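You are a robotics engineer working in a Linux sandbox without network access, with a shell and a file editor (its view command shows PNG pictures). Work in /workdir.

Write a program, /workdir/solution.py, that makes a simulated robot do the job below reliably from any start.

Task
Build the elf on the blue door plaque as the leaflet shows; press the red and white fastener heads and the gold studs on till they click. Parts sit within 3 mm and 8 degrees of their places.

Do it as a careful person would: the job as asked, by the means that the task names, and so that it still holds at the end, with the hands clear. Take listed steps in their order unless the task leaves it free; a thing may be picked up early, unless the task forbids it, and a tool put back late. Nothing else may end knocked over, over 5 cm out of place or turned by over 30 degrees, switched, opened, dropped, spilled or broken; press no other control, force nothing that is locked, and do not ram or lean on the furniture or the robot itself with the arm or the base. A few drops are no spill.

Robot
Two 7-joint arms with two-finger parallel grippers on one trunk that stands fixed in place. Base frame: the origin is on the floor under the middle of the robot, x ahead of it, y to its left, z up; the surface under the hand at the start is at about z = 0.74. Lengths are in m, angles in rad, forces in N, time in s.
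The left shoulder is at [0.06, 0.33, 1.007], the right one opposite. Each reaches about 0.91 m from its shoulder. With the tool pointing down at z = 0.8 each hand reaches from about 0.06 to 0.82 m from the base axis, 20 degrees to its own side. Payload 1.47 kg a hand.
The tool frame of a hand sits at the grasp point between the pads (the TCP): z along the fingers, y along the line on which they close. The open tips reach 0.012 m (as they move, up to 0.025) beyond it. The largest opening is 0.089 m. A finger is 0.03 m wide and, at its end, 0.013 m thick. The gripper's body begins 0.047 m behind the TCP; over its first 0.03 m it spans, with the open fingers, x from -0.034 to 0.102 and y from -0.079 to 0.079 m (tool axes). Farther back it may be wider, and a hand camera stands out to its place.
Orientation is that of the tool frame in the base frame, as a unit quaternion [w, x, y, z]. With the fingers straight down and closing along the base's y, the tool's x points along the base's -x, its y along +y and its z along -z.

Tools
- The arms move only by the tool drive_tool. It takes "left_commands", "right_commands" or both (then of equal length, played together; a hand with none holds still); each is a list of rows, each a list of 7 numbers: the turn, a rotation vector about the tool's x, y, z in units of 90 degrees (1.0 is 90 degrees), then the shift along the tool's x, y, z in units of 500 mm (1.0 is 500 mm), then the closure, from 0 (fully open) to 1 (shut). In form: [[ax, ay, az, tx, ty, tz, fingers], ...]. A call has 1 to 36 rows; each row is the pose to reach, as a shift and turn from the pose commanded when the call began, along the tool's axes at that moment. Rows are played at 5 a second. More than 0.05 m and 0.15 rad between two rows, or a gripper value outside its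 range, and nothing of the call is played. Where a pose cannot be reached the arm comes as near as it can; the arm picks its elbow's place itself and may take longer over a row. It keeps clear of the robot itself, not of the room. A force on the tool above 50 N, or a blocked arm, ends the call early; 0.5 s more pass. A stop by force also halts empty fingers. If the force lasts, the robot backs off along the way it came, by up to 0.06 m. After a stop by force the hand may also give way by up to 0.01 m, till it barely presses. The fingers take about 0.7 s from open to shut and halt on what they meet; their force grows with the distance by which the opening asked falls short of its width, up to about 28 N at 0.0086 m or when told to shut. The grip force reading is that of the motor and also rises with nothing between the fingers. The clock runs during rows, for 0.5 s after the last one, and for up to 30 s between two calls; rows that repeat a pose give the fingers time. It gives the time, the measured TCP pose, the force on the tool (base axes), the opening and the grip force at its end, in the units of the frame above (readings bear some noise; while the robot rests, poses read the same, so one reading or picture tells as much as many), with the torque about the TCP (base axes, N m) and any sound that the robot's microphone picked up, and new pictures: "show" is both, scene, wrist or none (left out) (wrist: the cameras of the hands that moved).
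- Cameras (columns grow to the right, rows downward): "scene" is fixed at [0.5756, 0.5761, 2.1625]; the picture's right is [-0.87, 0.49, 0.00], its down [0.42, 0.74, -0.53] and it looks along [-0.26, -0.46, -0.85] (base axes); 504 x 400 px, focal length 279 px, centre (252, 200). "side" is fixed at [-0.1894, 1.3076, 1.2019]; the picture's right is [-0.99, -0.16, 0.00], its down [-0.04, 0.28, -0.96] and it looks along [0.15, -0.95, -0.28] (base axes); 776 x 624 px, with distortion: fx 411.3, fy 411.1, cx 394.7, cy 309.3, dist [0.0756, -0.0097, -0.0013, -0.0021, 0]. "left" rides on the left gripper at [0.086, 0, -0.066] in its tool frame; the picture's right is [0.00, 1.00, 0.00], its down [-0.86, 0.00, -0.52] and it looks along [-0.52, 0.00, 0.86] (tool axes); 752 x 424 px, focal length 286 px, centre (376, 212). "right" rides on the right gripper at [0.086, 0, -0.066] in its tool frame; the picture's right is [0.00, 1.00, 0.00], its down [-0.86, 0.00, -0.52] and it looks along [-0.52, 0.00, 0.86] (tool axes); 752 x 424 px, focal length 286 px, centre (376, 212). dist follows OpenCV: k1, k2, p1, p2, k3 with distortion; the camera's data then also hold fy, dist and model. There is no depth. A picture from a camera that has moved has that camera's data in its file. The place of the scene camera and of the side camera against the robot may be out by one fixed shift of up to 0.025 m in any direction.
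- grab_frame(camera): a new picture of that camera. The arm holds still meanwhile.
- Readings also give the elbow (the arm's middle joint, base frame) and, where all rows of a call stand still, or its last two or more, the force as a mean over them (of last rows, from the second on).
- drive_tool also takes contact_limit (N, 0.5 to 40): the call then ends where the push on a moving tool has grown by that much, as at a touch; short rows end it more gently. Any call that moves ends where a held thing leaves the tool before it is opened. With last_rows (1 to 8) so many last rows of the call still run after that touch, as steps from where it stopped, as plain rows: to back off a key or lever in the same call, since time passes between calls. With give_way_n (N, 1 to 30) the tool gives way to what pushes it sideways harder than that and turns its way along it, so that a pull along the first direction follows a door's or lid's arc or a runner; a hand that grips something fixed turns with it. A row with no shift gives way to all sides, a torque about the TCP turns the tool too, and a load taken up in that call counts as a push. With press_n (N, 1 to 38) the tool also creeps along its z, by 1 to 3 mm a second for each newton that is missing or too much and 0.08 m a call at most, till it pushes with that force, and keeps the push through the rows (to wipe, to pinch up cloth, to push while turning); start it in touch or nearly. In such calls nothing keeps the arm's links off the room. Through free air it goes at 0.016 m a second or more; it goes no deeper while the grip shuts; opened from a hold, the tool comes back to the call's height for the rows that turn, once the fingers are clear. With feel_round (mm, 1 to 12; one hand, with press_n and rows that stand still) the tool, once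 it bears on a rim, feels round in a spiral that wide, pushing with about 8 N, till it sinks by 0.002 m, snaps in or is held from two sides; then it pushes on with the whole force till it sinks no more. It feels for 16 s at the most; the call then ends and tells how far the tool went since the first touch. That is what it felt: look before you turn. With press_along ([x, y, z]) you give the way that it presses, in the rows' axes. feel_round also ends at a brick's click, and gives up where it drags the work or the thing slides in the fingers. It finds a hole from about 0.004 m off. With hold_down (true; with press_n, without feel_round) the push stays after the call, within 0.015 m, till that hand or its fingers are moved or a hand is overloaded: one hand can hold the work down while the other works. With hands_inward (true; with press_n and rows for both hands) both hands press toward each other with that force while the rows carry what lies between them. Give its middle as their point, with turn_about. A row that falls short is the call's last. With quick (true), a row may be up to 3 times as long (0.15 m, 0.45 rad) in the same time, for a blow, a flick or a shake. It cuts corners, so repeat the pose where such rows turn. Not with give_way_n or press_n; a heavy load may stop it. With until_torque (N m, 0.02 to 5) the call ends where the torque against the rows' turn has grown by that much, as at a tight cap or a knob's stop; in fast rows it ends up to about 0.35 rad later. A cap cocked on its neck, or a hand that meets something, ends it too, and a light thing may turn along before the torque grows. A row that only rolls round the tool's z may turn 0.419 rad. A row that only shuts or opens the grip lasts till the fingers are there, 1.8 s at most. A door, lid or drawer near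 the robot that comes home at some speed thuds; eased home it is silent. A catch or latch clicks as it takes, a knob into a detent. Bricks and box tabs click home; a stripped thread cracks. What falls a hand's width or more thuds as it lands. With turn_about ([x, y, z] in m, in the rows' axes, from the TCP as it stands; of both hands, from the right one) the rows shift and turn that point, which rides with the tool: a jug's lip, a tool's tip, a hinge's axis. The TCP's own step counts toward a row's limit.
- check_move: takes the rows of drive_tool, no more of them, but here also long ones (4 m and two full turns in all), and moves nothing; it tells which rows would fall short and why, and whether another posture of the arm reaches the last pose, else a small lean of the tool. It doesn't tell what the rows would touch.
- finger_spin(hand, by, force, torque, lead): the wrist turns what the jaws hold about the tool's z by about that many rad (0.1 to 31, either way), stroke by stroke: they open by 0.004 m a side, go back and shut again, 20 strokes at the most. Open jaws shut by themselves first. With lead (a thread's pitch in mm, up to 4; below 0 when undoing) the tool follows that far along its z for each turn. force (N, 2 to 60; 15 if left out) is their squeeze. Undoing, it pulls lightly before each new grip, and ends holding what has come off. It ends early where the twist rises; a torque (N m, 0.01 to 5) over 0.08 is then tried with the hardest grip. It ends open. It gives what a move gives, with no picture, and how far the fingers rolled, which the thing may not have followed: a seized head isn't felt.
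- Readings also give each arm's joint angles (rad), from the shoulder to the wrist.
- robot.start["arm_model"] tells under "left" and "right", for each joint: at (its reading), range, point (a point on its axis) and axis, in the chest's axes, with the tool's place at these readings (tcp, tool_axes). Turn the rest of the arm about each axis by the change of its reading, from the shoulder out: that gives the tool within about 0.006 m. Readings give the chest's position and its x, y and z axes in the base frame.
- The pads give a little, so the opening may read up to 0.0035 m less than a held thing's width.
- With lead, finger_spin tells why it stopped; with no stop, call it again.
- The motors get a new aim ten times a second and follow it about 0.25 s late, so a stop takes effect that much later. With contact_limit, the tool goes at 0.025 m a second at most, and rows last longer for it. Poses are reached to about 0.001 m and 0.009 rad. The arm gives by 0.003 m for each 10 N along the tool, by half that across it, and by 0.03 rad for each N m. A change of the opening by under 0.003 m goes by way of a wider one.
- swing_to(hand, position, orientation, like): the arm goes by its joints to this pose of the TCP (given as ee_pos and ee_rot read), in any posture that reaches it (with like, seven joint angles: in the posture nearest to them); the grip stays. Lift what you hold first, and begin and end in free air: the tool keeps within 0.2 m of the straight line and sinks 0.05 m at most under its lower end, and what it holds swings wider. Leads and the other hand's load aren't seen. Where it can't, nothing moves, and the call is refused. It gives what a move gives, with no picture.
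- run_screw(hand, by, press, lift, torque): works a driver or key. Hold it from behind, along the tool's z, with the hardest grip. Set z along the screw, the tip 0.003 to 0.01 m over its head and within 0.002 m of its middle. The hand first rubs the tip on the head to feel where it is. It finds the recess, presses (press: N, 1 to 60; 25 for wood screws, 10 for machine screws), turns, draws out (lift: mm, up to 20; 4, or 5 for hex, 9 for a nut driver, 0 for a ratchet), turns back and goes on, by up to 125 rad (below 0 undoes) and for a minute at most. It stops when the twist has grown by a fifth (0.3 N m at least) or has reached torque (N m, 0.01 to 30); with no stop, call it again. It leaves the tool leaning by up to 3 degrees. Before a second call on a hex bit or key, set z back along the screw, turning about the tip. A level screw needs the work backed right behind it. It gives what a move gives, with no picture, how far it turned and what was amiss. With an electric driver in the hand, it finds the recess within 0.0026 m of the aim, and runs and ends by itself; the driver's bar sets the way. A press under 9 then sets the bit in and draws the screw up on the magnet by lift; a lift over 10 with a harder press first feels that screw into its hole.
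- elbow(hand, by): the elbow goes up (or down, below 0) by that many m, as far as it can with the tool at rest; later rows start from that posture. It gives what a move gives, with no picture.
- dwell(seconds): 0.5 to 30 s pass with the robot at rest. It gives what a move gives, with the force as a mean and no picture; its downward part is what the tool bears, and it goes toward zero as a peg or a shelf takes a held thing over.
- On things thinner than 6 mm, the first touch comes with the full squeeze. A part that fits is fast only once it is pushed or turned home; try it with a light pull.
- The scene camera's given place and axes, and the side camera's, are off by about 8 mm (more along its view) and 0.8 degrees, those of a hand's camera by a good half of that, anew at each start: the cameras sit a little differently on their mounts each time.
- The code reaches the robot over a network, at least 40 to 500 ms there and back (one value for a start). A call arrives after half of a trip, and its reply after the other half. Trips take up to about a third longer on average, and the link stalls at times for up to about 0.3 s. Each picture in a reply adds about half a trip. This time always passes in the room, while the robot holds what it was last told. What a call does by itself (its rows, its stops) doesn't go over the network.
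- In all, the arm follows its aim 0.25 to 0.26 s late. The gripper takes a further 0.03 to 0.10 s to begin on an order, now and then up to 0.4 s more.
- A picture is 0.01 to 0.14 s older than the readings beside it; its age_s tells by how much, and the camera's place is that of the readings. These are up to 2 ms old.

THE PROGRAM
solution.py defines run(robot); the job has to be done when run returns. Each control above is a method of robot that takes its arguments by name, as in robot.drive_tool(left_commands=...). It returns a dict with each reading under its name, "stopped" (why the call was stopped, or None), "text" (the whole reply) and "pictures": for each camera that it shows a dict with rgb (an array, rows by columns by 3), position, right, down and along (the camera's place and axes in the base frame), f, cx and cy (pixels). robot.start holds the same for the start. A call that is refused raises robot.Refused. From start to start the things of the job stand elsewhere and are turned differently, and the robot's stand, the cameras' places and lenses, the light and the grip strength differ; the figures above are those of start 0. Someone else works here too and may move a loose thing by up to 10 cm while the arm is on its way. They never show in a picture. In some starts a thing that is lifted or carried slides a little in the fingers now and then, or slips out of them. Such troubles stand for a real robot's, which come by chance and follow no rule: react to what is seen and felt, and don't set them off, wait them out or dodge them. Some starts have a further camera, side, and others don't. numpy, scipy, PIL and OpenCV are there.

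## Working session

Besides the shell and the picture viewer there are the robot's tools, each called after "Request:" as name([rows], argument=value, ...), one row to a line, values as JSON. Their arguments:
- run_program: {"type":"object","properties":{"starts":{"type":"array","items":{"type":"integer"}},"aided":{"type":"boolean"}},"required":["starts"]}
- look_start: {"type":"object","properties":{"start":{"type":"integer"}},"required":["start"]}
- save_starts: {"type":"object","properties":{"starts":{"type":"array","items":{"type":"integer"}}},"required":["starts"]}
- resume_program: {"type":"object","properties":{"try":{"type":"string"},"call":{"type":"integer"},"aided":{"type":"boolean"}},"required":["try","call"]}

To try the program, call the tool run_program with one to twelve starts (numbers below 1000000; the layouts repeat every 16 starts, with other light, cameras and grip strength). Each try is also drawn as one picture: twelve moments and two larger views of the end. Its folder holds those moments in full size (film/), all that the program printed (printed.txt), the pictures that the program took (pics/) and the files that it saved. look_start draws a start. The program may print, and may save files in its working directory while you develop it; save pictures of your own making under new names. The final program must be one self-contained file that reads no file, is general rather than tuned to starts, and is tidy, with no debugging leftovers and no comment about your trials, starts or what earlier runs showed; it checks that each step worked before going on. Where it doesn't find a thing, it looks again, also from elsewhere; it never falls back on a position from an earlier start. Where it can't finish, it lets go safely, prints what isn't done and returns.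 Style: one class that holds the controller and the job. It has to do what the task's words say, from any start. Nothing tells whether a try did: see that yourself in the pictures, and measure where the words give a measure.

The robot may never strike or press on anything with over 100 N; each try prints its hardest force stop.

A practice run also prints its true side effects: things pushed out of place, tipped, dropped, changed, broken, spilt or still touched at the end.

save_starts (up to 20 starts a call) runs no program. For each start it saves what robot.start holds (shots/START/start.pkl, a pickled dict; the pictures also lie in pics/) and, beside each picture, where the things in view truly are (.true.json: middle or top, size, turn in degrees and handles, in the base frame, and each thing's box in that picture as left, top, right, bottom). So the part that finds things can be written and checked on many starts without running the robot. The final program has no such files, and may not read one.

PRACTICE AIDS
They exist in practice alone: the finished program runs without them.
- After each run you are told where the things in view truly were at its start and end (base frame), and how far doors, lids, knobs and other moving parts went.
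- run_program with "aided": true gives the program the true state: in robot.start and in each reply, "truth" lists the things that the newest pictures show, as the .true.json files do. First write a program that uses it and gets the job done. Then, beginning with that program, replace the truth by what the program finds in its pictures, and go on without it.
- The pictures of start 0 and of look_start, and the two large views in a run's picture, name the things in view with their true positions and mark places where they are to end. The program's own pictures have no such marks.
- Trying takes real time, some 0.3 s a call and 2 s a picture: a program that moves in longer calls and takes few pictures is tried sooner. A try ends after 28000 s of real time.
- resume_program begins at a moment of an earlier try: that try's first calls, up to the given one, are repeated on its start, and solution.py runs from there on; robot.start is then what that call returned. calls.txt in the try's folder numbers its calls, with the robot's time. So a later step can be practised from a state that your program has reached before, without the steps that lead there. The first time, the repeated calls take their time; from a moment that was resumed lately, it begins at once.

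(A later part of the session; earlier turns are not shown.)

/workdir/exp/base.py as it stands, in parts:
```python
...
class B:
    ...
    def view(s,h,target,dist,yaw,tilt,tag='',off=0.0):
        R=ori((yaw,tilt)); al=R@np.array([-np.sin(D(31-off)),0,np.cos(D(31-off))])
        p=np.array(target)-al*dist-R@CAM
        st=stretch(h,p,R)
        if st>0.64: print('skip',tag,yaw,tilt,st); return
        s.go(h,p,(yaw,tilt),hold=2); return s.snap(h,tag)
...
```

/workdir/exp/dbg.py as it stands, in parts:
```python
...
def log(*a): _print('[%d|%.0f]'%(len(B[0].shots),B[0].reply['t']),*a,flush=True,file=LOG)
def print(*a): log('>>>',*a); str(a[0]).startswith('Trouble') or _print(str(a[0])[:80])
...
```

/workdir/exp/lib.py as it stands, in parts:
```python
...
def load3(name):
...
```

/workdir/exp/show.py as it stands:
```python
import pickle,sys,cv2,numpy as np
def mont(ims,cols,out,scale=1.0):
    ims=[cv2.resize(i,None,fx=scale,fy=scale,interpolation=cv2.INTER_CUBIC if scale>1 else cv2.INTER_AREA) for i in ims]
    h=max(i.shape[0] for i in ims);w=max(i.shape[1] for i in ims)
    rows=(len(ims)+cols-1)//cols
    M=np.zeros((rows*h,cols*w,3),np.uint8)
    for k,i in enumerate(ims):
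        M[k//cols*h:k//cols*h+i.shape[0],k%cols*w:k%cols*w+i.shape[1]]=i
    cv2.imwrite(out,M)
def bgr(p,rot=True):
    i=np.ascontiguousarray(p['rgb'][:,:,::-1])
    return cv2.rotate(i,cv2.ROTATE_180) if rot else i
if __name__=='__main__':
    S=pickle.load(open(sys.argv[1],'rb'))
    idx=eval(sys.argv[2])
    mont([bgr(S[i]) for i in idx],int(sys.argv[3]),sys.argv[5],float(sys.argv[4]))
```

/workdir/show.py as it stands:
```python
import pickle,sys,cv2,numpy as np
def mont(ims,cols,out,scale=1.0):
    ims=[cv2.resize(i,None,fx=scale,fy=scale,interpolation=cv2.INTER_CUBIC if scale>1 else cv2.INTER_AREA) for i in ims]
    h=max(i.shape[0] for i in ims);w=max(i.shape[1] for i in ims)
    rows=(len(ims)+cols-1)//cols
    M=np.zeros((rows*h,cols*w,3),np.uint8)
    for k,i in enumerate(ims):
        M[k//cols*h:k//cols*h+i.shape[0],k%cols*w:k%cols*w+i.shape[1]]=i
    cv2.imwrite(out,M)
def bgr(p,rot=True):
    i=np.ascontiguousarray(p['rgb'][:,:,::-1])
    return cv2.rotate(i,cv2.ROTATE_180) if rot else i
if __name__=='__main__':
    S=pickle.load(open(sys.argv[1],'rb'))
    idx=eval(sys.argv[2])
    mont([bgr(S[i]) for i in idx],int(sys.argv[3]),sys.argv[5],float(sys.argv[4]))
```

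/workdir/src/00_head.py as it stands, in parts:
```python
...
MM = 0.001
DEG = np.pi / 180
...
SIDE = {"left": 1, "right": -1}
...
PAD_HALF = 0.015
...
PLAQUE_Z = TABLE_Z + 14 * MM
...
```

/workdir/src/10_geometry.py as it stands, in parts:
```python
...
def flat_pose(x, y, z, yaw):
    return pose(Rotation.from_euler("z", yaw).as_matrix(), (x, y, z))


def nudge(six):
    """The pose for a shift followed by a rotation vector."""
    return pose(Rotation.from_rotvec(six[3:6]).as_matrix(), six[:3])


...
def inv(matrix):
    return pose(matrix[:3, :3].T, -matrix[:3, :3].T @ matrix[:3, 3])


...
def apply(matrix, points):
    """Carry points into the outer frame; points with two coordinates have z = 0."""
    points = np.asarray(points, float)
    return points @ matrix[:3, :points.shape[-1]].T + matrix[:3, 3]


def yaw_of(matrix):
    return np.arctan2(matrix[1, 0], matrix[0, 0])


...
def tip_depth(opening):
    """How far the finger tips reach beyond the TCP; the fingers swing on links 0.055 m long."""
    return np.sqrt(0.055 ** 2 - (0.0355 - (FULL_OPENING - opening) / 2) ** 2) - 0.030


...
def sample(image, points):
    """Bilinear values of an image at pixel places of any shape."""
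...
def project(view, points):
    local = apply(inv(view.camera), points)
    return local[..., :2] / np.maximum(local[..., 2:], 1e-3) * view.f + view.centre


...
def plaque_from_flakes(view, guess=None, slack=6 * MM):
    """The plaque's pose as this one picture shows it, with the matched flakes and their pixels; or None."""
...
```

```bash
cd /workdir; cat src/20_arm.py; grep -n "def fit_mount" -A45 src/10_geometry.py src/17_table.py | cut -d- -f2- | head -70; cat exp/dbg.py
```

```text
# ---------------------------------------------------------------- the arms

def outward(hand, places):
    """The yaw that has the camera on the side away from the shoulder; the wrist's last joint is centred there."""
    places = np.asarray(places)
    return np.arctan2(places[..., 1] - SIDE[hand] * SHOULDER[1], places[..., 0] - SHOULDER[0]) + np.pi


def unwound_angles(hand, tool):
    """Yaw, tilt and roll, with the yaw inside the range of the wrist's last joint."""
    angles, middle = tool_angles(tool), outward(hand, tool[:3, 3])
    angles[0] = middle + wrap(angles[0] - middle)
    return angles


def path(hand, stations, step):
    """Poses in short steps through the stations, the first left out."""
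    poses = []
    for start, end in zip(stations, stations[1:]):
        angles, turn = unwound_angles(hand, start), unwound_angles(hand, end) - unwound_angles(hand, start)
        shift = end[:3, 3] - start[:3, 3]
        count = int(np.ceil(max(np.linalg.norm(shift) / step, np.linalg.norm(turn) / 0.13) - 1e-6))
        poses += [pose(tool_turn(*(angles + share * turn)), start[:3, 3] + share * shift)
                  for share in np.arange(1, count + 1) / max(count, 1)]
    return poses or [stations[-1]]


def row_for(start, target, closure):
    six = as_six(inv(start) @ target)
    return [*(six[3:] / (np.pi / 2)).tolist(), *(six[:3] / 0.5).tolist(), closure]


def arm_shape(hand, tools):
    """How the arm stands at these tool poses with its elbow up: shoulder to wrist, the wrist's bend and its twist."""
    along = tools[..., :3, 2]
    flange = tools[..., :3, 3] - 0.247 * along - SHOULDER * (1, SIDE[hand], 1)
    forearm = unit(flange)
    for _ in range(3):
        across = unit(forearm - along * (forearm * along).sum(-1, keepdims=True))
        wrist = flange - 0.076 * across
        span = np.linalg.norm(wrist, axis=-1)
        droop = np.arccos(np.clip((0.3512 ** 2 + span ** 2 - 0.2977 ** 2) / (2 * 0.3512 * span), -1, 1))
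        slope = (np.arcsin(wrist[..., 2] / span) - droop - 12.75 * DEG)[..., None]
        level = unit(wrist[..., :2])
        forearm = np.concatenate([level * np.cos(slope), np.sin(slope)], -1)
    above = np.concatenate([-level * np.sin(slope), np.cos(slope)], -1)
    bend = np.arccos((forearm * along).sum(-1))
    # A tool that points above the forearm's line gets there only by way of the straight wrist.
    bend = np.where(-(along * above).sum(-1) < -0.5 * np.sin(bend), -bend, bend)
    twist = np.arctan2((across * tools[..., :3, 1]).sum(-1), (across * tools[..., :3, 0]).sum(-1))
    return Record(span=span, bend=bend, twist=twist, bearing=np.arctan2(level[..., 1], level[..., 0]))


def strain(hand, tools):
    """0 for a pose that the arm takes with ease, rising to 1 at its limits."""
    arm = arm_shape(hand, tools)
    yaw = wrap(np.arctan2(-tools[..., 0, 1], tools[..., 1, 1]) - outward(hand, tools[..., :3, 3]))
    return np.max([(arm.span - 0.60) / (REACH - 0.60), (0.24 - arm.span) / 0.04, (0.9 - arm.bend) / 0.62,
                   (np.maximum(abs(arm.twist), abs(yaw)) - 2.0) / 0.7, (-SIDE[hand] * arm.bearing - 0.6) / 0.45,
                   np.zeros_like(yaw)], 0)


def clear_of_table(tool, load=None):
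    """The pose raised as far as needed for the hand and its load to pass over all that lies on the table."""
    lowest = apply(tool, np.vstack([at_height(box((0, 0), (PAD_HALF, 0.02)), 0.025), GRIPPER_SKIN]))[:, 2].min()
    if load:
        lowest = min(lowest, apply(tool @ load.pose, load.shape.bottom)[:, 2].min())
    return raised(tool, max(CLEAR_Z - lowest, 0))


def route(hand, start, end, load, leaflet):
    """Poses through free air, bowed toward the shoulder or turned down where the straight way would be awkward."""
    direct = path(hand, (start, end), 0.045)
    halfway = direct[(len(direct) - 1) // 2]
    inward = np.r_[heading(outward(hand, halfway[:3, 3])), 0]
    ways = []
    for pull, droop in product((0, 0.04, 0.08, 0.14, 0.2), (0, 0.3, 0.6)) if len(direct) > 2 else [(0, 0)]:
        bow = pose(tool_turn(*tool_angles(halfway) - (0, droop, 0)), halfway[:3, 3] + pull * inward)
        stations = (start, bow, end) if pull or droop else (start, end)
        tools = np.array([clear_of_table(tool, load) for tool in path(hand, stations, 0.04)])
        trouble = 10 * max(strain(hand, tools).max() - max(strain(hand, np.array([start, end])).max(), 0.85), 0)
        # A wrist that comes near to straight may flip over.
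        trouble += np.clip(0.7 - arm_shape(hand, tools).bend, 0, None).sum()
        if leaflet is not None:
            points = np.array([apply(tool, GRIPPER_SKIN) for tool in tools])
            trouble += 500 * max((leaflet_height(leaflet, points) + 0.01 - points[..., 2]).max(), 0)
        ways.append((trouble + 3 * pull + droop, list(tools)))
    return min(ways, key=lambda way: way[0])[1]


def parking(hand, tilt=0.0):
    place = PARKING * (1, SIDE[hand], 1)
    return pose(tool_turn(outward(hand, place), tilt), place)


def nearer_hand(place):
    return "left" if place[1] > 0 else "right"


def aim_camera(target, distance, yaw, tilt, off):
    """The tool pose whose camera sees a point from this distance, by the angle off toward the fingers."""
    turn = tool_turn(yaw, tilt)
    sight = np.array([-np.sin(CAMERA_SLANT - off), 0, np.cos(CAMERA_SLANT - off)])
    return pose(turn, np.asarray(target) - turn @ (CAMERA_PLACE + distance * sight))


def camera_pose(hand, target, distance, turn, tilt, off=0.0):
    """The easy pose from which the camera sees a point nearly as wished; turn counts from the outward yaw."""
    options = [(turn + more, lean) for more in np.arange(-2, 2.1, 0.2) for lean in np.arange(-20, 56, 3) * DEG]
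    aimed = np.array([aim_camera(target, distance, outward(hand, target) + yaw, lean, off) for yaw, lean in options])
    tools = np.array([clear_of_table(tool) for tool in aimed])
    costs = [0.25 * abs(yaw - turn) + 1.2 * abs(lean - tilt) for yaw, lean in options] + 10 * (tools - aimed)[:, 2, 3]
    load = strain(hand, tools)
    return tools[np.argmin(costs + 0.6 * load ** 2 + 10 * (load > 0.9))]


def fit_mount(sightings):
    """The camera's offset on its mount and the plaque's pose that explain all sightings, and their scatter in px."""
    rough = sightings[0][1].pose
    start = flat_pose(*rough[:3, 3], yaw_of(rough))

    def residuals(values):
        plaque = start @ nudge(values[6:])
        errors = [(project(Record(camera=view.given @ nudge(values), f=view.f, centre=view.centre),
                           apply(plaque, seen.points)) - seen.pixels).ravel() for view, seen in sightings]
        return np.concatenate(errors + [values[:6] / 0.01])

    fit = least_squares(residuals, np.zeros(12), x_scale=MM, loss="soft_l1", f_scale=1.0)
    return nudge(fit.x), start @ nudge(fit.x[6:]), np.sqrt(np.mean(fit.fun ** 2))
import pickle, time, traceback
np.set_printoptions(precision=1,suppress=True,linewidth=200)
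K6=np.array([1e3,1e3,1e3,57.3,57.3,57.3])
def extra(r): return [l for l in r['text'].split('\n') if l and not l.startswith(('t:','left_','right_','chest','truth','right joints','left joints','stops so far'))]
B=[None]; LIMIT=[2200]
LOG=open('log.txt','w'); _print=print
def log(*a): _print('[%d|%.0f]'%(len(B[0].shots),B[0].reply['t']),*a,flush=True,file=LOG)
def print(*a): log('>>>',*a); str(a[0]).startswith('Trouble') or _print(str(a[0])[:80])
def light(t): return Record(name=t.shape.name,pose=t.pose,score=t.score)
def wrapf(name,after):
    f=globals()[name]
    def g(*a,**k):
        r=f(*a,**k); after(r,*a,**k); return r
    globals()[name]=g
def note(**k): B[0].notes.append(dict(n=len(B[0].shots),**k))
def d6(a,b): return as_six(inv(a)@b)*K6
def _lc(r,view,thing,at):
    now=refit([view],thing.shape,at,4*MM,.3*MM,.01,.1); note(what='last',name=thing.shape.name,pose=at,fit=r)
    log(' last %.2f'%now.score,(now.pose-at)[:3,3]*1e3,None if r is None else (r-at)[:3,3]*1e3)
wrapf('last_check',_lc)
def _ml(r,view,load):
    e=view.tool@load.pose; note(what='load',name=load.shape.name,pose=e,fit=r); m=(*load.shape.middle,0,1); log(' load %.2f'%refit([view],load.shape,r,1e-5,1e-5,1e-4,1e-4).score,(inv(view.tool)@(r-e)@m)[:3]*1e3,d6(e,r)[3:])
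wrapf('measure_load',_ml)
wrapf('refine_plaque',lambda r,v,g: log(' plaque',None if r is g else d6(g,r)[[0,1,2,5]]))
def _sits(r,views,shape,seat):
    f=refit(views,shape,seat,4*MM,4*MM,.1,.1); note(what='sits',name=shape.name,pose=seat,fit=f.pose); log(' sits',shape.name,bool(r),'%.2f'%f.score,d6(seat,f.pose))
wrapf('sits',_sits)
def _lo(f,views,thing,relief): note(what='cap',name=thing.shape.name,pose=thing.pose,fit=f.pose); log(' cap',thing.shape.kind,'%.2f'%f.score,place_of(f)*1e3,'%.0f'%(slope_of(f.pose)/DEG),[cap_colour(cap_tones(v,place_of(f))) for v in views])
wrapf('locate_cap',_lo)
class X(ElfBuilder):
    def __init__(s,r): super().__init__(r); s.shots=[]; s.notes=[]; s.tag=''; B[0]=s
    def look(s,h):
        r=s.robot.grab_frame(camera=h); v=s.view_from(h,r['pictures'][h]); w=Record(**vars(v)); w.tag=s.tag; w.gain=s.gain[h].copy(); w.shift=s.shift[h].copy(); w.rgb=None; w.free=None; w.truth=r.get('truth'); w.t=s.reply['t']; s.shots.append(w); return v
    def save(s): pickle.dump(s.shots,open('shots.pkl','wb')); pickle.dump(dict(mount=s.mount,shift=s.shift,gain=s.gain,plaque=s.plaque,leaflet=s.leaflet,notes=s.notes,ground=None if s.ground is None else np.uint8(np.round((s.ground-TABLE_Z)*1e3)),corner=s.grid and s.grid.corner),open('state.pkl','wb'))
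    def say(s,h,tag='',T=None):
        e='' if T is None else 'err %s'%((s.tool(h)[:3,3]-T[:3,3])*1e3)
        log(tag,e,'w %.1f'%(s.width(h)*1e3),(s.reply['stopped'] or '')[:(17 if 'contact' in (s.reply['stopped'] or '') else 200)],[l[:150] for l in extra(s.reply) if l!=s.reply['stopped']][:3] or '')
    def drive(s,h,poses,opening=None,**o):
        r=super().drive(h,poses,opening,**o)
        if not r or extra(s.reply) or 'give_way_n' in o and o['give_way_n']<10: s.say(h,'  drive %s'%list(o.values()),poses[-1])
        return r
    def head_for(s,h,T,o=None):
        j=s.joints(h); a=s.tool(h); r=super().head_for(h,T,o); k=s.joints(h)
        if j[5]*k[5]<0: log('FLIP',h,j,k,a[:3,3]*1e3,tool_angles(a)/DEG,T[:3,3]*1e3,tool_angles(T)/DEG)
        return r
    def swing(s,h,T): j=s.joints(h); r=super().swing(h,T); log('SWING',h,j,s.joints(h) if r else 'REFUSED',s.tool(h)[:3,3]*1e3); return r
    def survey(s):
        super().survey(); log('survey',as_six(s.plaque)*K6,' '.join('%s%.2f'%(t.shape.name[:3],t.score) for t in s.loose)); note(what='survey',loose=[light(t) for t in s.loose]); return True
    def inspect(s,h,t):
        s.tag='inspect'; r=super().inspect(h,t)
        if t.shape.flat: log('inspect',t.shape.name,'%.2f'%r.score,place_of(r)*1e3,'slope %.0f'%(slope_of(r.pose)/DEG)); note(what='part',name=t.shape.name,pose=t.pose,fit=r.pose)
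        return r
    def plan(s,t,seats,most=3):
        t0=time.time(); m=super().plan(t,seats,most)
        if most and m.cost==np.inf: note(what='inf',thing=light(t),loose=[light(x) for x in s.loose if x is not t],seated=[x.name for x in chain(*s.steps) if x.done],plaque=s.plaque)
        if most: log('PLAN',t.shape.name,m.hand,'%.1f'%m.cost,'w %.1f ov %.1f'%(m.width*1e3,m.overlap*1e3),tool_angles(m.source@m.grip)/DEG,'->',m.place.seat.name.split(' at the ')[-1] if m.place.seat else 'rest %s %.0f'%(m.place.pose[:3,3]*1e3,slope_of(m.place.pose)/DEG),tool_angles(m.place.pose@m.grip)/DEG,'lift %.1f'%(m.place.lift*1e3) if m.place.seat and t.shape.flat else '')
        return m
    def pick_up(s,t,m): s.tag='pick'; super().pick_up(t,m); log(' held w %.1f'%(s.width(m.hand)*1e3),(s.load.pose-inv(m.grip))[:3,3]*1e3)
    def reach_down(s,h,t,m):
        r=super().reach_down(h,t,m); s.err=as_six(inv(r[0]@m.grip)@s.tool(h))*K6; s.dz=(s.tool(h)-r[0]@m.grip)[2,3]*1e3; s.st=bool(s.reply['stopped']); return r
    def set_opening(s,h,o):
        t=s.reply['t']; super().set_opening(h,o)
        if s.tag=='pick' and not s.load: log('  squeeze %.1f -> %.1f F %.0f dt %.1f dz %.1f'%(o*1e3,s.width(h)*1e3,s.reply[h+'_gripper_force'],s.reply['t']-t,s.dz),s.err[:2],'touch'*s.st,np.array(s.reply[h+'_force']))
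    def put_on(s,p): s.tag='hover'; super().put_on(p)
    def track_plaque(s,v):
        p=s.plaque; super().track_plaque(v)
        if p is not s.plaque: log('PLAQUE MOVED',d6(p,s.plaque))
    def look_round(s,p,turn=0.): s.tag='round'; super().look_round(p,turn); log('round',p*1e3,' '.join('%s%.2f'%(t.shape.name[:3],t.score) for t in s.loose if t.shape.flat or t.score>.7)); note(what='round',loose=[light(t) for t in s.loose])
    def press_home(s,seat):
        s.tag='press'; seat.perched=False; T=plan_press(s.relief(),s.plaque@seat.pose); e=s.rise
        def r(h):
            if h==T[0] and s.tool(h)[2,3]<T[1][2,3]+8e-3: log('PRESSED',seat.name,s.clicked(),(s.tool(h)-T[1])[:3,3]*1e3,tool_angles(T[1])/DEG)
            e(h)
        s.rise=r
        try: super().press_home(seat)
        finally: del s.rise
    def advance(s,x):
        if s.reply['t']>LIMIT[0]: log('TIME CAP'); raise SystemExit
        return super().advance(x)
    def check_seats(s,x): s.tag='check'; super().check_seats(x)
def run(robot):
    b=X(robot)
    try: b.build()
    except SystemExit: _print('time cap')
    finally: b.save(); log('cpu %.0f'%time.process_time())
```

```bash
cd /workdir; cat exp/lib.py | sed -n '/def load3/,$p' | head -60; cat exp/e_peg.py; cat exp/sf.py; ls runs | tail -30; df -h /workdir | tail -1
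```

```text
def load3(name):
    d=sorted(glob.glob('/workdir/runs/*_start%d'%name))[-1] if isinstance(name,int) else '/workdir/runs/'+name
    S=pickle.load(open(d+'/shots.pkl','rb')); st=Record(**pickle.load(open(d+'/state.pkl','rb'))); st.dir=d
    F=sorted((f for f in glob.glob(d+'/pics/*.png') if '/000_' not in f),key=lambda f:int(f.split('/')[-1].split('_')[0])); assert len(F)==len(S),(len(F),len(S))
    class L:
        tags=[v.tag for v in S]; raw=S
        def __len__(s): return len(S)
        def __getitem__(s,i):
            v=Record(**vars(S[i])); h=v.hand; v.rgb=cv2.imread(F[i])[...,::-1]*st.gain[h]; dl=st.shift[h]-v.shift; v.camera=moved(v.given@st.mount[h],dl); v.tool=moved(v.tool,dl); v.free=free_mask(v); return v
    return L(),st
SH={s.name:s for s in DRAWINGS+BACKS+list(CAPS.values())}
def world(name):
    """grid, ground, state and surveyed things of a logged run"""
    S,st=load3(name); g=np.float32(st.ground)*MM+np.float32(TABLE_Z)
    half=(np.array(g.shape[::-1])-1)/2*MM; grid=ground_grid(st.corner+half,half-1e-7,MM); assert grid.shape==g.shape
    loose=[Record(shape=SH[t.name],pose=t.pose,score=t.score) for n in st.notes if n['what']=='survey' for t in n['loose']]
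    return S,st,grid,g,loose
class Y(X):
    def put_on(s,P):
        sh=s.load.shape; h=s.load.hand
        if not sh.flat and s.count<2 and s.rng.random()<.25:
            s.count+=1; aim=s.line_up(P,np.zeros(2)); log('DROP',sh.name,aim[:3,3]*1e3,0); s.set_opening(h,s.width(h)+.006); s.set_opening(h,0); s.check_load(h)
        super().put_on(P)
def run(robot):
    b=Y(robot); b.count=0; b.rng=np.random.default_rng(int(abs(robot.start['left_ee_pos'][0])*1e4))
    try: b.build()
    except SystemExit: _print('time cap')
    finally: b.save(); log('cpu %.0f'%time.process_time())
exec(open('exp/lib.py').read())
import re
for d in sorted(glob.glob('runs/02*/state.pkl')+glob.glob('runs/019*/state.pkl')+glob.glob('runs/015*/state.pkl')):
    st=Record(**pickle.load(open(d,'rb'))); t=open(d[:-9]+'log.txt').read()
    hand=None; H={'left':[],'right':[]}
    for l in t.split('\n'):
        m=re.search(r'PLAN .*? (left|right) ',l)
        if m: hand=m[1]
        m=re.search(r'held w [\d.]+ \[\s*(\S+)\s+(\S+)\s+(\S+)\s*\]',l)
        if m: H[hand].append(float(m[3]))
    print(d[5:-10],*['%s %s mount %s held %.1f'%(h[0],np.round(st.shift[h]*1e3,1),np.round(as_six(st.mount[h])[:3]*1e3,1),np.mean(H[h] or [0])) for h in SIDE])
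018_start78
018_start79
018_start83
019_start65
019_start71
019_start72
019_start74
019_start75
019_start77
019_start79
019_start83
020_start65
020_start74
021_start106
021_start108
021_start110
021_start97
022_start114
022_start115
022_start117
022_start118
022_start120
022_start123
022_start124
022_start127
023_start118
023_start120
024_start115
024_start117
024_start120
/dev/vda        252G  3.9G   78G   5% /
```

```bash
cd /workdir; grep -n "^def \|^class " src/10_geometry.py src/15_caps.py src/17_table.py | cut -d: -f1,3 | cut -c5-130; sed -n '/^def plaque_from_flakes/,/^def [a-z_]*(.*$/p' src/1*.py | head -60
```

```text
10_geometry.py:def pose(turn=None, shift=(0, 0, 0))
10_geometry.py:def flat_pose(x, y, z, yaw)
10_geometry.py:def nudge(six)
10_geometry.py:def as_six(matrix)
10_geometry.py:def inv(matrix)
10_geometry.py:def moved(matrix, shift)
10_geometry.py:def raised(matrix, height)
10_geometry.py:def apply(matrix, points)
10_geometry.py:def yaw_of(matrix)
10_geometry.py:def slope_of(matrix)
10_geometry.py:def wrap(angle)
10_geometry.py:def heading(angle)
10_geometry.py:def unit(vectors)
10_geometry.py:def tool_turn(yaw, tilt, roll=0.0)
10_geometry.py:def tool_angles(tool)
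10_geometry.py:def tip_depth(opening)
10_geometry.py:def number_pairs(text)
10_geometry.py:def best_of(fits)
10_geometry.py:def disc(radius)
10_geometry.py:def fill(image, polygon, value)
10_geometry.py:def circle(middle, radius, count=32)
10_geometry.py:def box(middle, half)
10_geometry.py:def along_outline(polygon, step, shift=0.0)
10_geometry.py:def at_height(points, z)
10_geometry.py:def face(polygon, z)
10_geometry.py:def sample(image, points)
10_geometry.py:def ground_grid(middle, half, step)
10_geometry.py:def cells(grid, points)
10_geometry.py:def cell_index(grid, points)
10_geometry.py:def project(view, points)
10_geometry.py:def rays(view, pixels)
10_geometry.py:def on_level(view, pixels, z)
10_geometry.py:def free_mask(view)
10_geometry.py:def from_above(view, grid, z)
10_geometry.py:def tint(rgb)
10_geometry.py:def find_flakes(view)
10_geometry.py:def plaque_from_flakes(view, guess=None, slack=6 * MM)
10_geometry.py:def refine_plaque(view, guess)
10_geometry.py:def edge_points(polygon, step)
10_geometry.py:def make_drawing(kind, mirrored)
10_geometry.py:def make_back(drawing)
10_geometry.py:def appearance(rgb)
10_geometry.py:def stamp(drawing, yaw, step)
10_geometry.py:def match_print(view, drawing, middle, reach, z, without)
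10_geometry.py:def edge_offsets(view, drawing, part, reach)
10_geometry.py:def fit_print(views, drawing, guess, spread=(0.02, 0.02, 0.008, 0.2, 0.2, 0.5))
15_caps.py:def make_cap(colour, noun, dome)
15_caps.py:def edge_field(view, blur)
15_caps.py:def across_sight(view, points)
15_caps.py:def roundness(view, field, points)
15_caps.py:def cap_tones(view, point, rings=((2, 6), (3.5, 12), (5, 18)))
15_caps.py:def cap_colour(tones)
15_caps.py:def spot_caps(view, middle, half, level)
15_caps.py:def cap_edges(view, body, reach)
15_caps.py:def fit_cap(views, shape, guess, spread)
15_caps.py:def hole_darkness(view, point)
15_caps.py:def cap_pose(place, yaw, slope)
15_caps.py:def locate_cap(views, cap, relief)
15_caps.py:def cap_on_peg(views, shape, seat)
17_table.py:def face_up(shape)
17_table.py:def place_of(thing)
17_table.py:def distance(first, second)
17_table.py:def same_spot(place, thing)
17_table.py:def count_of(shape, things)
17_table.py:def lacking(seats, things)
17_table.py:def on_plaque(plaque, point)
17_table.py:def underside(shape, at)
17_table.py:def covers(thing, point, margin=0.0)
17_table.py:def sees(view, point, steepness=0.5)
17_table.py:def fit_in_space(views, first, fit)
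17_table.py:def confirm(views, thing, relief=None)
17_table.py:def refit(views, shape, guess, shift, lift, tip, turn)
17_table.py:def last_check(view, thing, at)
17_table.py:def finger_middle(view)
17_table.py:def measure_load(view, load)
17_table.py:def sits(views, drawing, seat)
17_table.py:def paint_spots(view)
17_table.py:def hole_spots(view)
17_table.py:def find_prints(views, wanted, middle, half, known)
17_table.py:def find_strays(views, missing, middle, half, known)
17_table.py:def find_backs(views, wanted, middle, half)
17_table.py:def surest(fits, wanted)
17_table.py:def find_parts(views, wanted, middle, half, known)
17_table.py:def find_caps(views, middle, half, parts, seated, plaque, leaflet)
17_table.py:def mosaic(views, grid, z)
17_table.py:def find_boards(views, plaque)
17_table.py:def trim_board(views, corners, wood)
17_table.py:def find_leaflet(views, plaque)
17_table.py:def leaflet_height(leaflet, points)
17_table.py:def find_foam(views, grid, things)
def plaque_from_flakes(view, guess=None, slack=6 * MM):
    """The plaque's pose as this one picture shows it, with the matched flakes and their pixels; or None."""
    pixels = find_flakes(view)
    if len(pixels) < 9:
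        return None
    level = PLAQUE_Z if guess is None else guess[2, 3]
    seen = on_level(view, pixels, level)[:, :2] @ (1, 1j)
    model = FLAKE_PLACES @ (1, 1j)
    if guess is None:
        yaws, scales, origin, span = np.arange(0, 360, 2) * DEG, np.arange(0.92, 1.09, 0.02), np.median(seen), 0.2
    else:
        turns = np.arange(-(slack // (4 * MM)), slack // (4 * MM) + 1)
        yaws, scales, origin, span = yaw_of(guess) + turns * 1.5 * DEG, (1.0,), guess[:2, 3] @ (1, 1j), slack
    size = 2.5 * MM if guess is None or slack > 8 * MM else 1.2 * MM
    bins = int(2 * span / size) + 2
    best = (0,)
    for factor in (scale * np.exp(1j * yaw) for yaw in yaws for scale in scales):
        offsets = (seen[:, None] - factor * model - origin).ravel()
        offsets = offsets[np.maximum(abs(offsets.real), abs(offsets.imag)) < span]
        index = ((offsets.real + span) // size * bins + (offsets.imag + span) // size).astype(int)
        votes = np.bincount(index, minlength=bins * bins).reshape(bins, bins)
        votes = votes[1:, 1:] + votes[:-1, 1:] + votes[1:, :-1] + votes[:-1, :-1]
        if votes.max() > best[0]:
            cell = (np.array(np.unravel_index(votes.argmax(), votes.shape)) + 1) * size - span
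            best = (votes.max(), factor * model + origin + cell @ (1, 1j))
    if best[0] < 8:
        return None
    expected = project(view, np.c_[best[1].real, best[1].imag, np.full(len(model), level)])
    intrinsic = np.array([[view.f, 0, view.centre[0]], [0, view.f, view.centre[1]], [0, 0, 1]])
    points = np.c_[FLAKE_PLACES, np.zeros(len(model))]
    per_mm = view.f * MM / (view.camera[2, 3] - level)
    for reach in (max(3.5 * per_mm, 4), max(2.5 * per_mm, 3), 2.0, 1.0, 0.7):
        distance, nearest = cKDTree(expected).query(pixels)
        good = distance < reach
        if good.sum() < 9:
            return None
        _, turn, shift = cv2.solvePnP(points[nearest[good]], pixels[good], intrinsic, None, flags=cv2.SOLVEPNP_SQPNP)
        turn, shift = cv2.solvePnPRefineLM(points[nearest[good]], pixels[good], intrinsic, None, turn, shift)
        expected = cv2.projectPoints(points, turn, shift, intrinsic, None)[0][:, 0]
    found = view.camera @ nudge(np.r_[shift[:, 0], turn[:, 0]])
    if slope_of(found) > 6 * DEG or abs(found[2, 3] - level) > 0.03 or good.sum() < (18 if guess is None else 9):
        return None
    return Record(pose=found, points=FLAKE_PLACES[nearest[good]], pixels=pixels[good])


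def refine_plaque(view, guess):
```

```bash
cd /workdir; ./py exp/sf.py 2>&1 | tail -22; sed -n '/^def refine_plaque/,/^def last_check/p' src/1*.py | head -120
```

```text
019_start77 l [0.  0.  0.8] mount [ 3.9  2.2 -2.2] held 0.3 r [-0.3 -1.7 -0.9] mount [-3.6  4.1 -3.4] held 0.2
019_start79 l [0.  0.  0.2] mount [-1.1  5.6 -8.9] held 0.0 r [ 0.5 -1.5 -0.4] mount [-3.5 -2.5 -1.2] held 0.1
019_start83 l [0.  0.  0.5] mount [-1.1  1.8 -4.8] held 0.2 r [-0.5 -2.  -0.8] mount [-2.5  2.2 -3.1] held 0.3
020_start65 l [0.  0.  0.5] mount [ 2.8  1.6 -8.1] held 0.0 r [-0.4  2.  -0.9] mount [-0.2 -3.4  3.1] held 0.0
020_start74 l [0.  0.  0.7] mount [-1.5 -0.1  6.6] held 0.0 r [ 0.1  1.1 -0.7] mount [1.8 4.2 8.9] held 0.0
021_start106 l [0.  0.  0.8] mount [-6.   1.   8.8] held 0.1 r [ 2.2  0.6 -0.6] mount [-0.   0.6 -6.1] held 0.2
021_start108 l [0.  0.  0.7] mount [ 0.4 -4.   0.2] held -0.0 r [ 0.9  1.5 -0.7] mount [-2.1 -4.2 -3.6] held 0.0
021_start110 l [0.  0.  1.2] mount [2.4 0.8 5.8] held 0.2 r [-2.  -0.3 -1.2] mount [-1.7 -0.9 -3.9] held 0.1
021_start97 l [0.  0.  1.1] mount [0.8 1.9 2.2] held 0.4 r [-1.9 -0.3 -1.1] mount [-1.5  1.3  8.5] held 0.2
022_start114 l [0.  0.  0.7] mount [-1.6 -2.5  9.7] held 0.2 r [-1.3  1.3 -1.1] mount [ 1.5 -2.4 -5.7] held 0.2
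022_start115 l [0.  0.  0.4] mount [2.8 0.1 2.5] held 0.1 r [-1.1  0.9 -0.8] mount [1.3 1.2 8.6] held 0.2
022_start117 l [0.  0.  1.2] mount [-5.2 -1.6 -6.6] held 0.3 r [-1.1 -1.2 -0.9] mount [-4.8 -1.1 -4.3] held 0.1
022_start118 l [0.  0.  0.6] mount [ 4.4  0.4 -2.5] held 0.1 r [ 0.3 -1.6 -0.8] mount [-1.5  3.5 -0.8] held 0.3
022_start120 l [0.  0.  0.8] mount [1.2 1.7 4.5] held 0.1 r [ 2.3 -0.3 -1.1] mount [ 1.3 -2.3 -6.1] held 0.2
022_start123 l [0.  0.  0.5] mount [-1.6  1.4  7.9] held -0.1 r [ 0.8  2.1 -1.1] mount [0.1 0.7 4.2] held 0.5
022_start124 l [0. 0. 1.] mount [ 1.7  1.3 -6. ] held 0.2 r [ 1.4 -0.7 -1.3] mount [ 3.7 -0.2 -1.7] held 0.0
022_start127 l [0.  0.  0.4] mount [-3.7  0.3 -5.8] held 0.2 r [-1.1  0.8 -1.6] mount [-0.8 -2.5 -2.2] held 0.0
Traceback (most recent call last):
  File "/workdir/exp/sf.py", line 10, in <module>
    if m: H[hand].append(float(m[3]))
          ~^^^^^^
KeyError: None
def refine_plaque(view, guess):
    """The plaque's level pose, corrected a little by the flakes in one close picture if enough of them show."""
    seen = plaque_from_flakes(view, guess)
    if not seen:
        return guess

    def residuals(values):
        error = project(view, apply(guess @ flat_pose(*values), seen.points)) - seen.pixels
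        return np.r_[error.ravel(), values / (3 * MM, 3 * MM, MM, DEG)]

    return guess @ flat_pose(*least_squares(residuals, np.zeros(4), x_scale=MM, loss="soft_l1", f_scale=0.5).x)


# ---------------------------------------------------------------- flat parts

def edge_points(polygon, step):
    """Evenly spaced points round a polygon, and the outward normal at each."""
    behind, points, ahead = (along_outline(polygon, step, shift * MM) for shift in (-0.7, 0, 0.7))
    way = np.sign(cv2.contourArea(polygon.astype(np.float32), oriented=True))
    return points, way * unit(ahead - behind) @ np.array([[0, -1], [1, 0]])


def make_drawing(kind, mirrored):
    """A part's outline, holes and colour edges, in a frame whose origin is the middle of its holes."""
    flip = np.array([-1 if mirrored else 1, 1])
    origin = np.mean(HOLES[kind], 0) * flip * MM
    holes = np.array(HOLES[kind]) * flip * MM - origin
    layers = [(entry.split(":")[0].strip(), number_pairs(entry.split(":")[1]) * flip * 0.1 * MM - origin)
              for entry in PRINTS[kind].split(";")[:-1]]
    layers += [("hole", circle(hole, HOLE_RADIUS)) for hole in holes]
    outline = layers[0][1]
    low, high = outline.min(0), outline.max(0)
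    grid = ground_grid((low + high) / 2, (high - low) / 2 + 6 * MM, 0.125 * MM)
    names = ["outside"] + list(PAINT)
    labels = np.zeros(grid.shape, np.uint8)
    for name, polygon in layers:
        fill(labels, cells(grid, polygon), names.index(name))
    colours = np.float32([(0, 0, 0)] + list(PAINT.values()))
    depth = cv2.distanceTransform((labels > 0).astype(np.uint8), cv2.DIST_L2, 5) * grid.step
    inside = grid.xy[::8, ::8][labels[::8, ::8] > 0]
    knob, top = None, at_height(inside, 0)
    if kind in KNOBS:
        middle, half, height = (np.array(value) * MM for value in KNOBS[kind])
        knob = Record(middle=middle - origin, half=half, height=float(height))
        knob.outline = circle(knob.middle, half[0]) if kind == "head" else box(knob.middle, half)
        top = np.vstack([top, face(knob.outline, knob.height)])

    def look_up(image, points):
        return image[cell_index(grid, points)]

    edges = []
    for name, polygon in layers[1:]:
        points, normals = edge_points(polygon, (0.7 if name == "hole" else 1.2) * MM)
        inner, outer = look_up(labels, points - 0.4 * MM * normals), look_up(labels, points + 0.4 * MM * normals)
        keep = (inner == names.index(name)) & (outer < inner) & (look_up(labels, points - 1.5 * MM * normals) == inner)
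        rim = look_up(depth, points) < 1.8 * MM
        keep &= np.where(rim, name != "skin", look_up(labels, points + 1.5 * MM * normals) == outer)
        if knob:
            keep &= (abs(points - knob.middle) > knob.half + 4 * MM).any(1)
        change = colours[np.maximum(outer, 1)] - colours[inner]
        # The white rim is too thin to be told from what lies beyond it by brightness, so only colour counts there.
        axis = np.where(rim[:, None], np.sign(change[:, :1] - change[:, 1:2]) * np.array([1, -1, 0]), change)
        edges.append(np.c_[points, normals, axis / ((axis * change).sum(1, keepdims=True) + 1e-9), rim][keep])
    edges, labels = np.vstack(edges), labels[::4, ::4]
    grid = Record(corner=grid.corner, step=4 * grid.step, shape=labels.shape)
    return Record(kind=kind, name=kind + (" (mirrored)" if mirrored else ""), origin=origin, holes=holes, knob=knob,
                  flat=True, face_down=False, top=top, bottom=at_height(outline, -THICK), grips=None, outline=outline,
                  middle=inside.mean(0), points=edges[:, :2], normals=edges[:, 2:4], axes=edges[:, 4:7],
                  rim=edges[:, 7], grid=grid, rgb=colours[labels], inside=labels > 0, area=len(inside) * MM ** 2,
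                  reach=np.linalg.norm(outline - inside.mean(0), axis=1).max(), symmetric=kind in ("sleeve", "thigh"),
                  stamps={})


def make_back(drawing):
    """The same part lying face down: plain card, brighter than its holes and than the shadow round it."""
    outline, holes, middle = (points * (-1, 1) for points in (drawing.outline, drawing.holes, drawing.middle))
    rim = edge_points(outline, 1.2 * MM)
    bores = [edge_points(circle(hole, HOLE_RADIUS), 0.7 * MM) for hole in holes]
    points = np.vstack([rim[0] + 0.5 * MM * rim[1]] + [points for points, _ in bores])
    return Record(kind=drawing.kind, name=f"face-down {drawing.name}", front=drawing, holes=holes, knob=None, flat=True,
                  face_down=True, top=face(outline, 0), bottom=at_height(outline, -THICK), grips=None, outline=outline,
                  middle=middle, points=points, normals=np.vstack([rim[1]] + [-normals for _, normals in bores]),
                  axes=np.tile((0, 0, -1 / 45), (len(points), 1)), rim=np.zeros(len(points)),
                  symmetric=drawing.symmetric)


def appearance(rgb):
    """Channels for matching a part's print against a picture."""
    return np.float32(np.dstack([1.3 * np.tanh(tint(rgb) * np.float32([4, 2.5])), 0.45 * np.log(rgb.mean(-1) + 40)]))


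def stamp(drawing, yaw, step):
    """Weights and appearance of a part turned by yaw, on a grid centred on the part's middle."""
    key = (round(yaw / DEG), step)
    if key not in drawing.stamps:
        if step not in drawing.stamps:
            share = cv2.GaussianBlur(drawing.inside.astype(np.float32), (0, 0), 0.45 * step / drawing.grid.step)
            paint = cv2.GaussianBlur(drawing.rgb, (0, 0), 0.45 * step / drawing.grid.step)
            drawing.stamps[step] = np.dstack([appearance(paint / np.maximum(share, 0.01)[..., None]), share])
        xy = ground_grid((0, 0), drawing.reach, step).xy @ flat_pose(0, 0, 0, yaw)[:2, :2] + drawing.middle
        values = sample(drawing.stamps[step], cells(drawing.grid, xy))
        weight = np.clip(2 * values[..., 3] - 1, 0, 1)
        drawing.stamps[key] = (weight / weight.sum(), values[..., :3])
    return drawing.stamps[key]


def match_print(view, drawing, middle, reach, z, without):
    """The best level pose of a part whose middle is within reach of a point, with its misfit."""
    step = 4 * MM if drawing.knob else 2 * MM
    yaws = np.arange(0, 180 if drawing.symmetric else 360, 10) * DEG
    half = len(stamp(drawing, 0, step)[0]) // 2
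    places = ground_grid(middle, reach, step)
    grid = ground_grid(middle, (np.array(places.shape[::-1]) // 2 + half - 0.5) * step, step)
    rgb, seen = from_above(view, grid, z)
    seen = seen.astype(np.uint8)
    for thing in without:
        fill(seen, cells(grid, on_level(view, project(view, apply(thing.pose, thing.shape.outline)), z)), 0)
    looks = appearance(rgb)
    misfits = []
    for yaw in yaws:
```

```bash
cd /workdir; sed -n '/^def fit_in_space/,/^def paint_spots/p' src/17_table.py; sed -n '/^def tip_depth/,/^def number_pairs/p' src/10_geometry.py;  sed -n '/^def free_mask/,/^def from_above/p' src/10_geometry.py; head -12 exp/lib.py
```

```text
def fit_in_space(views, first, fit):
    """Carry a fit from one picture over to all that see the part; its depth is sought along the line of sight."""
    others = [view for view in views if view is not first and sees(view, place_of(fit))]
    views = [first] + sorted(others, key=lambda view: np.linalg.norm(place_of(fit) - view.camera[:3, 3]))[:2]
    sight = place_of(fit) - first.camera[:3, 3]
    slid = [moved(fit.pose, sight * (z - place_of(fit)[2]) / sight[2]) for z in TABLE_Z + np.arange(4, 32, 3) * MM]
    hits = [sum(edge_offsets(view, fit.shape, part, 2).found.sum() for view in views) for part in slid]
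    joint = fit_print(views, fit.shape, slid[np.argmax(hits)] if others else fit.pose)
    return joint if joint.score > 0.7 * fit.score else fit


def confirm(views, thing, relief=None):
    """A known thing as these pictures show it, or None if it isn't there."""
    views = [view for view in views if sees(view, place_of(thing))]
    if not views:
        return None
    if thing.shape.flat:
        fit = fit_print(views, thing.shape, thing.pose)
        return fit if fit.score > 0.6 and fit.visible > 0.4 else None
    fit = locate_cap(views, thing, relief)
    colours = [cap_colour(cap_tones(view, place_of(fit))) for view in views]
    return fit if fit.score > 0.28 and thing.shape.kind in colours else None


def refit(views, shape, guess, shift, lift, tip, turn):
    """Refine a pose of which it is known how far it may be out: sideways, in height, in slope and in its turn."""
    if shape.flat:
        return fit_print(views, shape, guess, (shift, shift, lift, tip, tip, turn))
    spread = np.sqrt((guess[:3, :3].T ** 2) @ np.square((shift, shift, lift)))
    return fit_cap(views, shape, guess, (*spread, tip, tip))


def last_check(view, thing, at):
    """A thing's pose with one more picture taken into account; None if that shows it to have moved."""
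    now = refit([view], thing.shape, at, 4 * MM, 0.3 * MM, 0.01, 0.1)
    if now.score < (0.5 if thing.shape.flat else 0.25) or np.linalg.norm((now.pose - at)[:3, 3]) > 3 * MM:
        return None
    lift, tip = (2 * MM, 0.04) if thing.shape.flat else (0.05 * MM, 0.002)
    return refit(thing.views + [view], thing.shape, at, 3 * MM, lift, tip, 0.1).pose


def finger_middle(view):
    """How far beside the tool's axis the fingers have closed: the line about which their picture is symmetric."""
    step = 0.1 * MM
    across, back = np.meshgrid(np.arange(-260, 261) * step, np.arange(1, 22) * MM)
    points = np.dstack([np.full_like(back, PAD_HALF), across, tip_depth(view.opening) - back])
    shade = np.log(sample(view.rgb, project(view, apply(view.tool, points))).max(-1) + 20)
    edges = np.tanh(8 * (shade[:, 6:] - shade[:, :-6]))
    mirrored = [-(np.roll(edges, -shift, 1) * np.roll(edges, -shift, 1)[:, ::-1]).sum() for shift in range(-20, 21)]
    return (np.argmax(mirrored) - 20) * step


def measure_load(view, load):
    """The pose of the thing in the hand, which may have slid along the pads; one picture can't tell its height."""
    view = Record(**vars(view))
    expected, across = view.tool @ load.pose, view.tool[:3, 1]
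    if load.shape.flat:
        # The hand may throw a deep shadow on the part.
        spots = load.shape.top[::5]
        shown = sample(view.rgb, project(view, apply(expected, spots)))
        paint = load.shape.rgb[cell_index(load.shape.grid, spots)]
        view.rgb = view.rgb * np.float32(np.clip(0.8 * np.median(paint.sum(1) / (shown.sum(1) + 1)), 1, 3))
    else:
        expected = moved(expected, (finger_middle(view) - load.pose[1, 3]) * across)
        # Only a cap's front and back stand out between the pads.
        left, right = (project(view, expected[:3, 3] + side * 5.6 * MM * across)[0] for side in (-1, 1))
        view.free = np.zeros_like(view.free)
        view.free[:, int(left):int(right) + 2] = 1
    fits = []
    for slide in np.array((0, -2, 2, -4, 4, -6, 6, -8, 8)) * MM:
        guess = moved(expected, slide * unit(view.tool[:3, 0] * (1, 1, 0)))
        fits.append(refit([view], load.shape, guess, 4 * MM, 0.1 * MM, 0.06, 0.2) if load.shape.flat
                    else fit_cap([view], load.shape, guess, np.array((1.5, 0.05, 0.05, 5, 10)) * MM))
        fits[-1].score -= abs(slide) / 0.08
    best = best_of(fits)
    return best.pose if best.score > (0.45 if load.shape.flat else 0.3) else expected


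def sits(views, drawing, seat):
    """Whether a flat part lies on its seat, level and all the way down."""
    fit = refit(views, drawing, seat, 4 * MM, 4 * MM, 0.1, 0.1)
    errors = apply(fit.pose, drawing.holes) - apply(seat, drawing.holes)
    return fit.score > 0.55 and np.linalg.norm(errors, axis=1).max() < 2.5 * MM and slope_of(fit.pose) < 5 * DEG


def paint_spots(view):
def tip_depth(opening):
    """How far the finger tips reach beyond the TCP; the fingers swing on links 0.055 m long."""
    return np.sqrt(0.055 ** 2 - (0.0355 - (FULL_OPENING - opening) / 2) ** 2) - 0.030


def number_pairs(text):
def free_mask(view):
    """1 where the picture isn't hidden by the hand's own fingers."""
    mask = np.ones(view.rgb.shape[:2], np.uint8)
    tip, inner = tip_depth(view.opening), view.opening / 2
    for side in (-1, 1):
        finger = [(x * PAD_HALF, side * (inner + y), tip - back) for x in (-1, 1)
                  for y, back in ((0, 0), (FINGER_THICK, 0), (0, 0.07), (0.027, 0.04))]
        link = [(x * 0.02, side * y, tip - back) for x in (-1, 1)
                for y, back in ((inner, 0.045), (inner + 0.036, 0.04), (0.015, 0.085), (0.075, 0.075))]
        for body in (finger, link):
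            fill(mask, cv2.convexHull(project(view, apply(view.tool, body)).astype(np.float32))[:, 0], 0)
    mask[[0, -1]] = mask[:, [0, -1]] = 0
    return cv2.erode(mask, disc(3)).astype(np.float32)


def from_above(view, grid, z):
import glob,pickle,time
exec(''.join(open(f).read() for f in sorted(glob.glob('/workdir/src/*.py')) if int(f.split('/')[-1][:2])<40))
np.set_printoptions(precision=2,suppress=True,linewidth=200)
def oldview(p,he):
    M=np.stack([p['right'],p['down'],p['along']],1); U,_,Vt=np.linalg.svd(M)
    v=Record(rgb=p['rgb'].astype(np.float32),f=p['f'],centre=np.array([p['cx'],p['cy']])-.5,camera=pose(U@Vt,p['position'])@nudge(he),tool=pose(p['tcp'][1],p['tcp'][0]),opening=p.get('width',.089))
    v.free=free_mask(v); return v
def draw(v,fits=(),scale=1,box=None):
    im=np.clip(v.rgb[...,::-1],0,255).astype(np.uint8).copy()
    for c in cv2.findContours((v.free>.5).astype(np.uint8),cv2.RETR_LIST,cv2.CHAIN_APPROX_NONE)[0]: cv2.polylines(im,[c],True,(0,255,255))
    im=cv2.resize(im,None,fx=scale,fy=scale,interpolation=cv2.INTER_CUBIC)
    for d,T in fits:
```

```bash
cd /workdir; cat > exp/zf.py <<'E'
exec(open('exp/lib.py').read())
def fit2(sightings,sz,sl):
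    rough = sightings[0][1].pose
    start = flat_pose(*rough[:2, 3],PLAQUE_Z, yaw_of(rough))
    def residuals(values):
        plaque = start @ nudge(values[6:])
        errors = [(project(Record(camera=view.given @ nudge(values), f=view.f, centre=view.centre),
                           apply(plaque, seen.points)) - seen.pixels).ravel() for view, seen in sightings]
        return np.concatenate(errors + [values[:6] / 0.01,[values[8]/sz],values[9:11]/sl])
    fit = least_squares(residuals, np.zeros(12), x_scale=MM, loss="soft_l1", f_scale=1.0)
    return nudge(fit.x), start @ nudge(fit.x[6:]), np.sqrt(np.mean(fit.fun[:-9] ** 2))
def tipoff(views,mount):
    # apparent end of the finger's camera-side face, relative to the model
    out=[]
    for v in views:
        w=Record(camera=inv(v.rawtool)@v.given@mount,f=v.f,centre=v.centre)
        for side in (-1,1):
            ys,bs=np.meshgrid(side*(v.opening/2+np.arange(2,10)*MM),np.arange(-60,61)*.1*MM)
            P=np.dstack([np.full_like(ys,-PAD_HALF),ys,tip_depth(v.opening)+bs])
            s=np.log(sample(v.rgb,project(w,P)).max(-1)+20).mean(1)
            g=abs(s[6:]-s[:-6]); out.append(g)
    g=np.mean(out,0); return (np.argmax(g)+3-60)*.1,g.max()
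for d in sorted(glob.glob('runs/02[12]*/state.pkl'))[:int(__import__('sys').argv[1])]:
    S,st=load3(d.split('/')[1]); row=[]
    for h in SIDE:
        idx=[i for i in range(len(S)) if S.raw[i].hand==h]
        V=[S[i] for i in idx[:5]]
        for v,i in zip(V,idx): v.rawtool=S.raw[i].tool
        sight=[(v,s) for v in V if (s:=plaque_from_flakes(v,st.plaque,30*MM) or plaque_from_flakes(v))]
        for sz,sl in ((1,1),(1e-6,1),(1e-6,1e-6)):
            m,p,sc=fit2(sight,sz,sl)
            row.append('%s z%.1f t%s xy%s sc%.2f tip %.1f'%(h[0],(p[2,3]-PLAQUE_Z)*1e3,np.round(p[:2,2]/DEG,2),np.round((p[:2,3]-st.plaque[:2,3])*1e3,1),sc,tipoff(V,m)[0]))
    print(d[5:-10]); print(' ',' | '.join(row[:3])); print(' ',' | '.join(row[3:]))
E
T=400 ./py exp/zf.py 7
```

```text
021_start106
  l z-0.8 t[-0.01  0.03] xy[-4.1 -4.7] sc0.09 tip 4.6 | l z-0.0 t[-0.01  0.02] xy[-4.1 -4.8] sc0.21 tip 4.1 | l z-0.0 t[-0.  0.] xy[-4.1 -4.8] sc0.21 tip 4.1
  r z0.6 t[0.01 0.06] xy[-6.3 -5.3] sc0.12 tip 3.7 | r z0.0 t[0.01 0.05] xy[-6.5 -5.2] sc0.13 tip 4.0 | r z0.0 t[-0.  0.] xy[-6.4 -5.2] sc0.13 tip 4.0
021_start108
  l z-0.7 t[ 0.08 -0.04] xy[-0.1 -3.6] sc0.12 tip 4.1 | l z-0.0 t[ 0.11 -0.05] xy[-0.2 -3.7] sc0.19 tip 3.7 | l z-0.0 t[ 0. -0.] xy[-0.2 -3.7] sc0.20 tip 5.7
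  r z0.7 t[-0.04 -0.11] xy[-1.1 -5.1] sc0.11 tip 4.5 | r z0.0 t[-0.05 -0.13] xy[-1.2 -5. ] sc0.13 tip 5.2 | r z0.0 t[-0. -0.] xy[-1.2 -5. ] sc0.14 tip 5.3
021_start110
  l z-1.2 t[ 0.02 -0.  ] xy[-109.3  -10.4] sc0.09 tip 4.6 | l z-0.0 t[ 0.04 -0.06] xy[-109.2  -10.3] sc0.26 tip 3.0 | l z-0.0 t[ 0. -0.] xy[-109.2  -10.3] sc0.27 tip 3.0
  r z1.2 t[-0.03 -0.07] xy[-107.3  -10.1] sc0.18 tip 4.1 | r z0.0 t[-0.03 -0.14] xy[-107.4  -10. ] sc0.30 tip 5.4 | r z0.0 t[-0. -0.] xy[-107.4   -9.9] sc0.31 tip 5.7
021_start97
  l z-1.1 t[-0.01  0.06] xy[0. 0.] sc0.11 tip 4.8 | l z-0.0 t[ 0.01 -0.01] xy[0.1 0.1] sc0.26 tip 3.8 | l z-0.0 t[ 0. -0.] xy[0.1 0.1] sc0.26 tip 3.8
  r z1.1 t[-0.05  0.  ] xy[2.  0.3] sc0.14 tip 2.8 | r z0.0 t[-0.05 -0.06] xy[1.9 0.4] sc0.25 tip 5.3 | r z0.0 t[-0. -0.] xy[1.9 0.5] sc0.25 tip 3.7
022_start114
  l z-0.7 t[ 0.   -0.12] xy[0. 0.] sc0.09 tip 5.7 | l z-0.0 t[ 0.   -0.15] xy[0. 0.] sc0.18 tip 5.7 | l z-0.0 t[-0. -0.] xy[0.  0.1] sc0.19 tip 5.3
  r z1.1 t[-0.   -0.03] xy[ 1.3 -1.3] sc0.16 tip 3.7 | r z0.0 t[ 0.   -0.08] xy[ 1.1 -1.2] sc0.23 tip 4.5 | r z0.0 t[ 0. -0.] xy[ 1.1 -1.1] sc0.24 tip 4.5
022_start115
  l z-0.4 t[ 0.05 -0.02] xy[0. 0.] sc0.20 tip 5.4 | l z-0.0 t[ 0.07 -0.06] xy[0.1 0. ] sc0.22 tip 4.7 | l z-0.0 t[ 0. -0.] xy[0.  0.1] sc0.22 tip 4.8
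  r z0.8 t[-0.02  0.08] xy[ 1.1 -0.9] sc0.11 tip 2.5 | r z0.0 t[-0.02  0.06] xy[ 1.1 -0.8] sc0.21 tip 3.3 | r z0.0 t[-0.  0.] xy[ 1.1 -0.8] sc0.21 tip 3.4
022_start117
  l z-1.2 t[ 0.02 -0.02] xy[0. 0.] sc0.10 tip 5.1 | l z-0.0 t[ 0.05 -0.1 ] xy[0.1 0.1] sc0.24 tip 5.5 | l z-0.0 t[ 0. -0.] xy[0.1 0.1] sc0.25 tip 2.9
  r z0.9 t[0.05 0.07] xy[1.1 1.2] sc0.10 tip 2.2 | r z0.0 t[0.04 0.02] xy[1.1 1.3] sc0.19 tip 3.2 | r z0.0 t[0. 0.] xy[1.  1.3] sc0.19 tip 3.2
```

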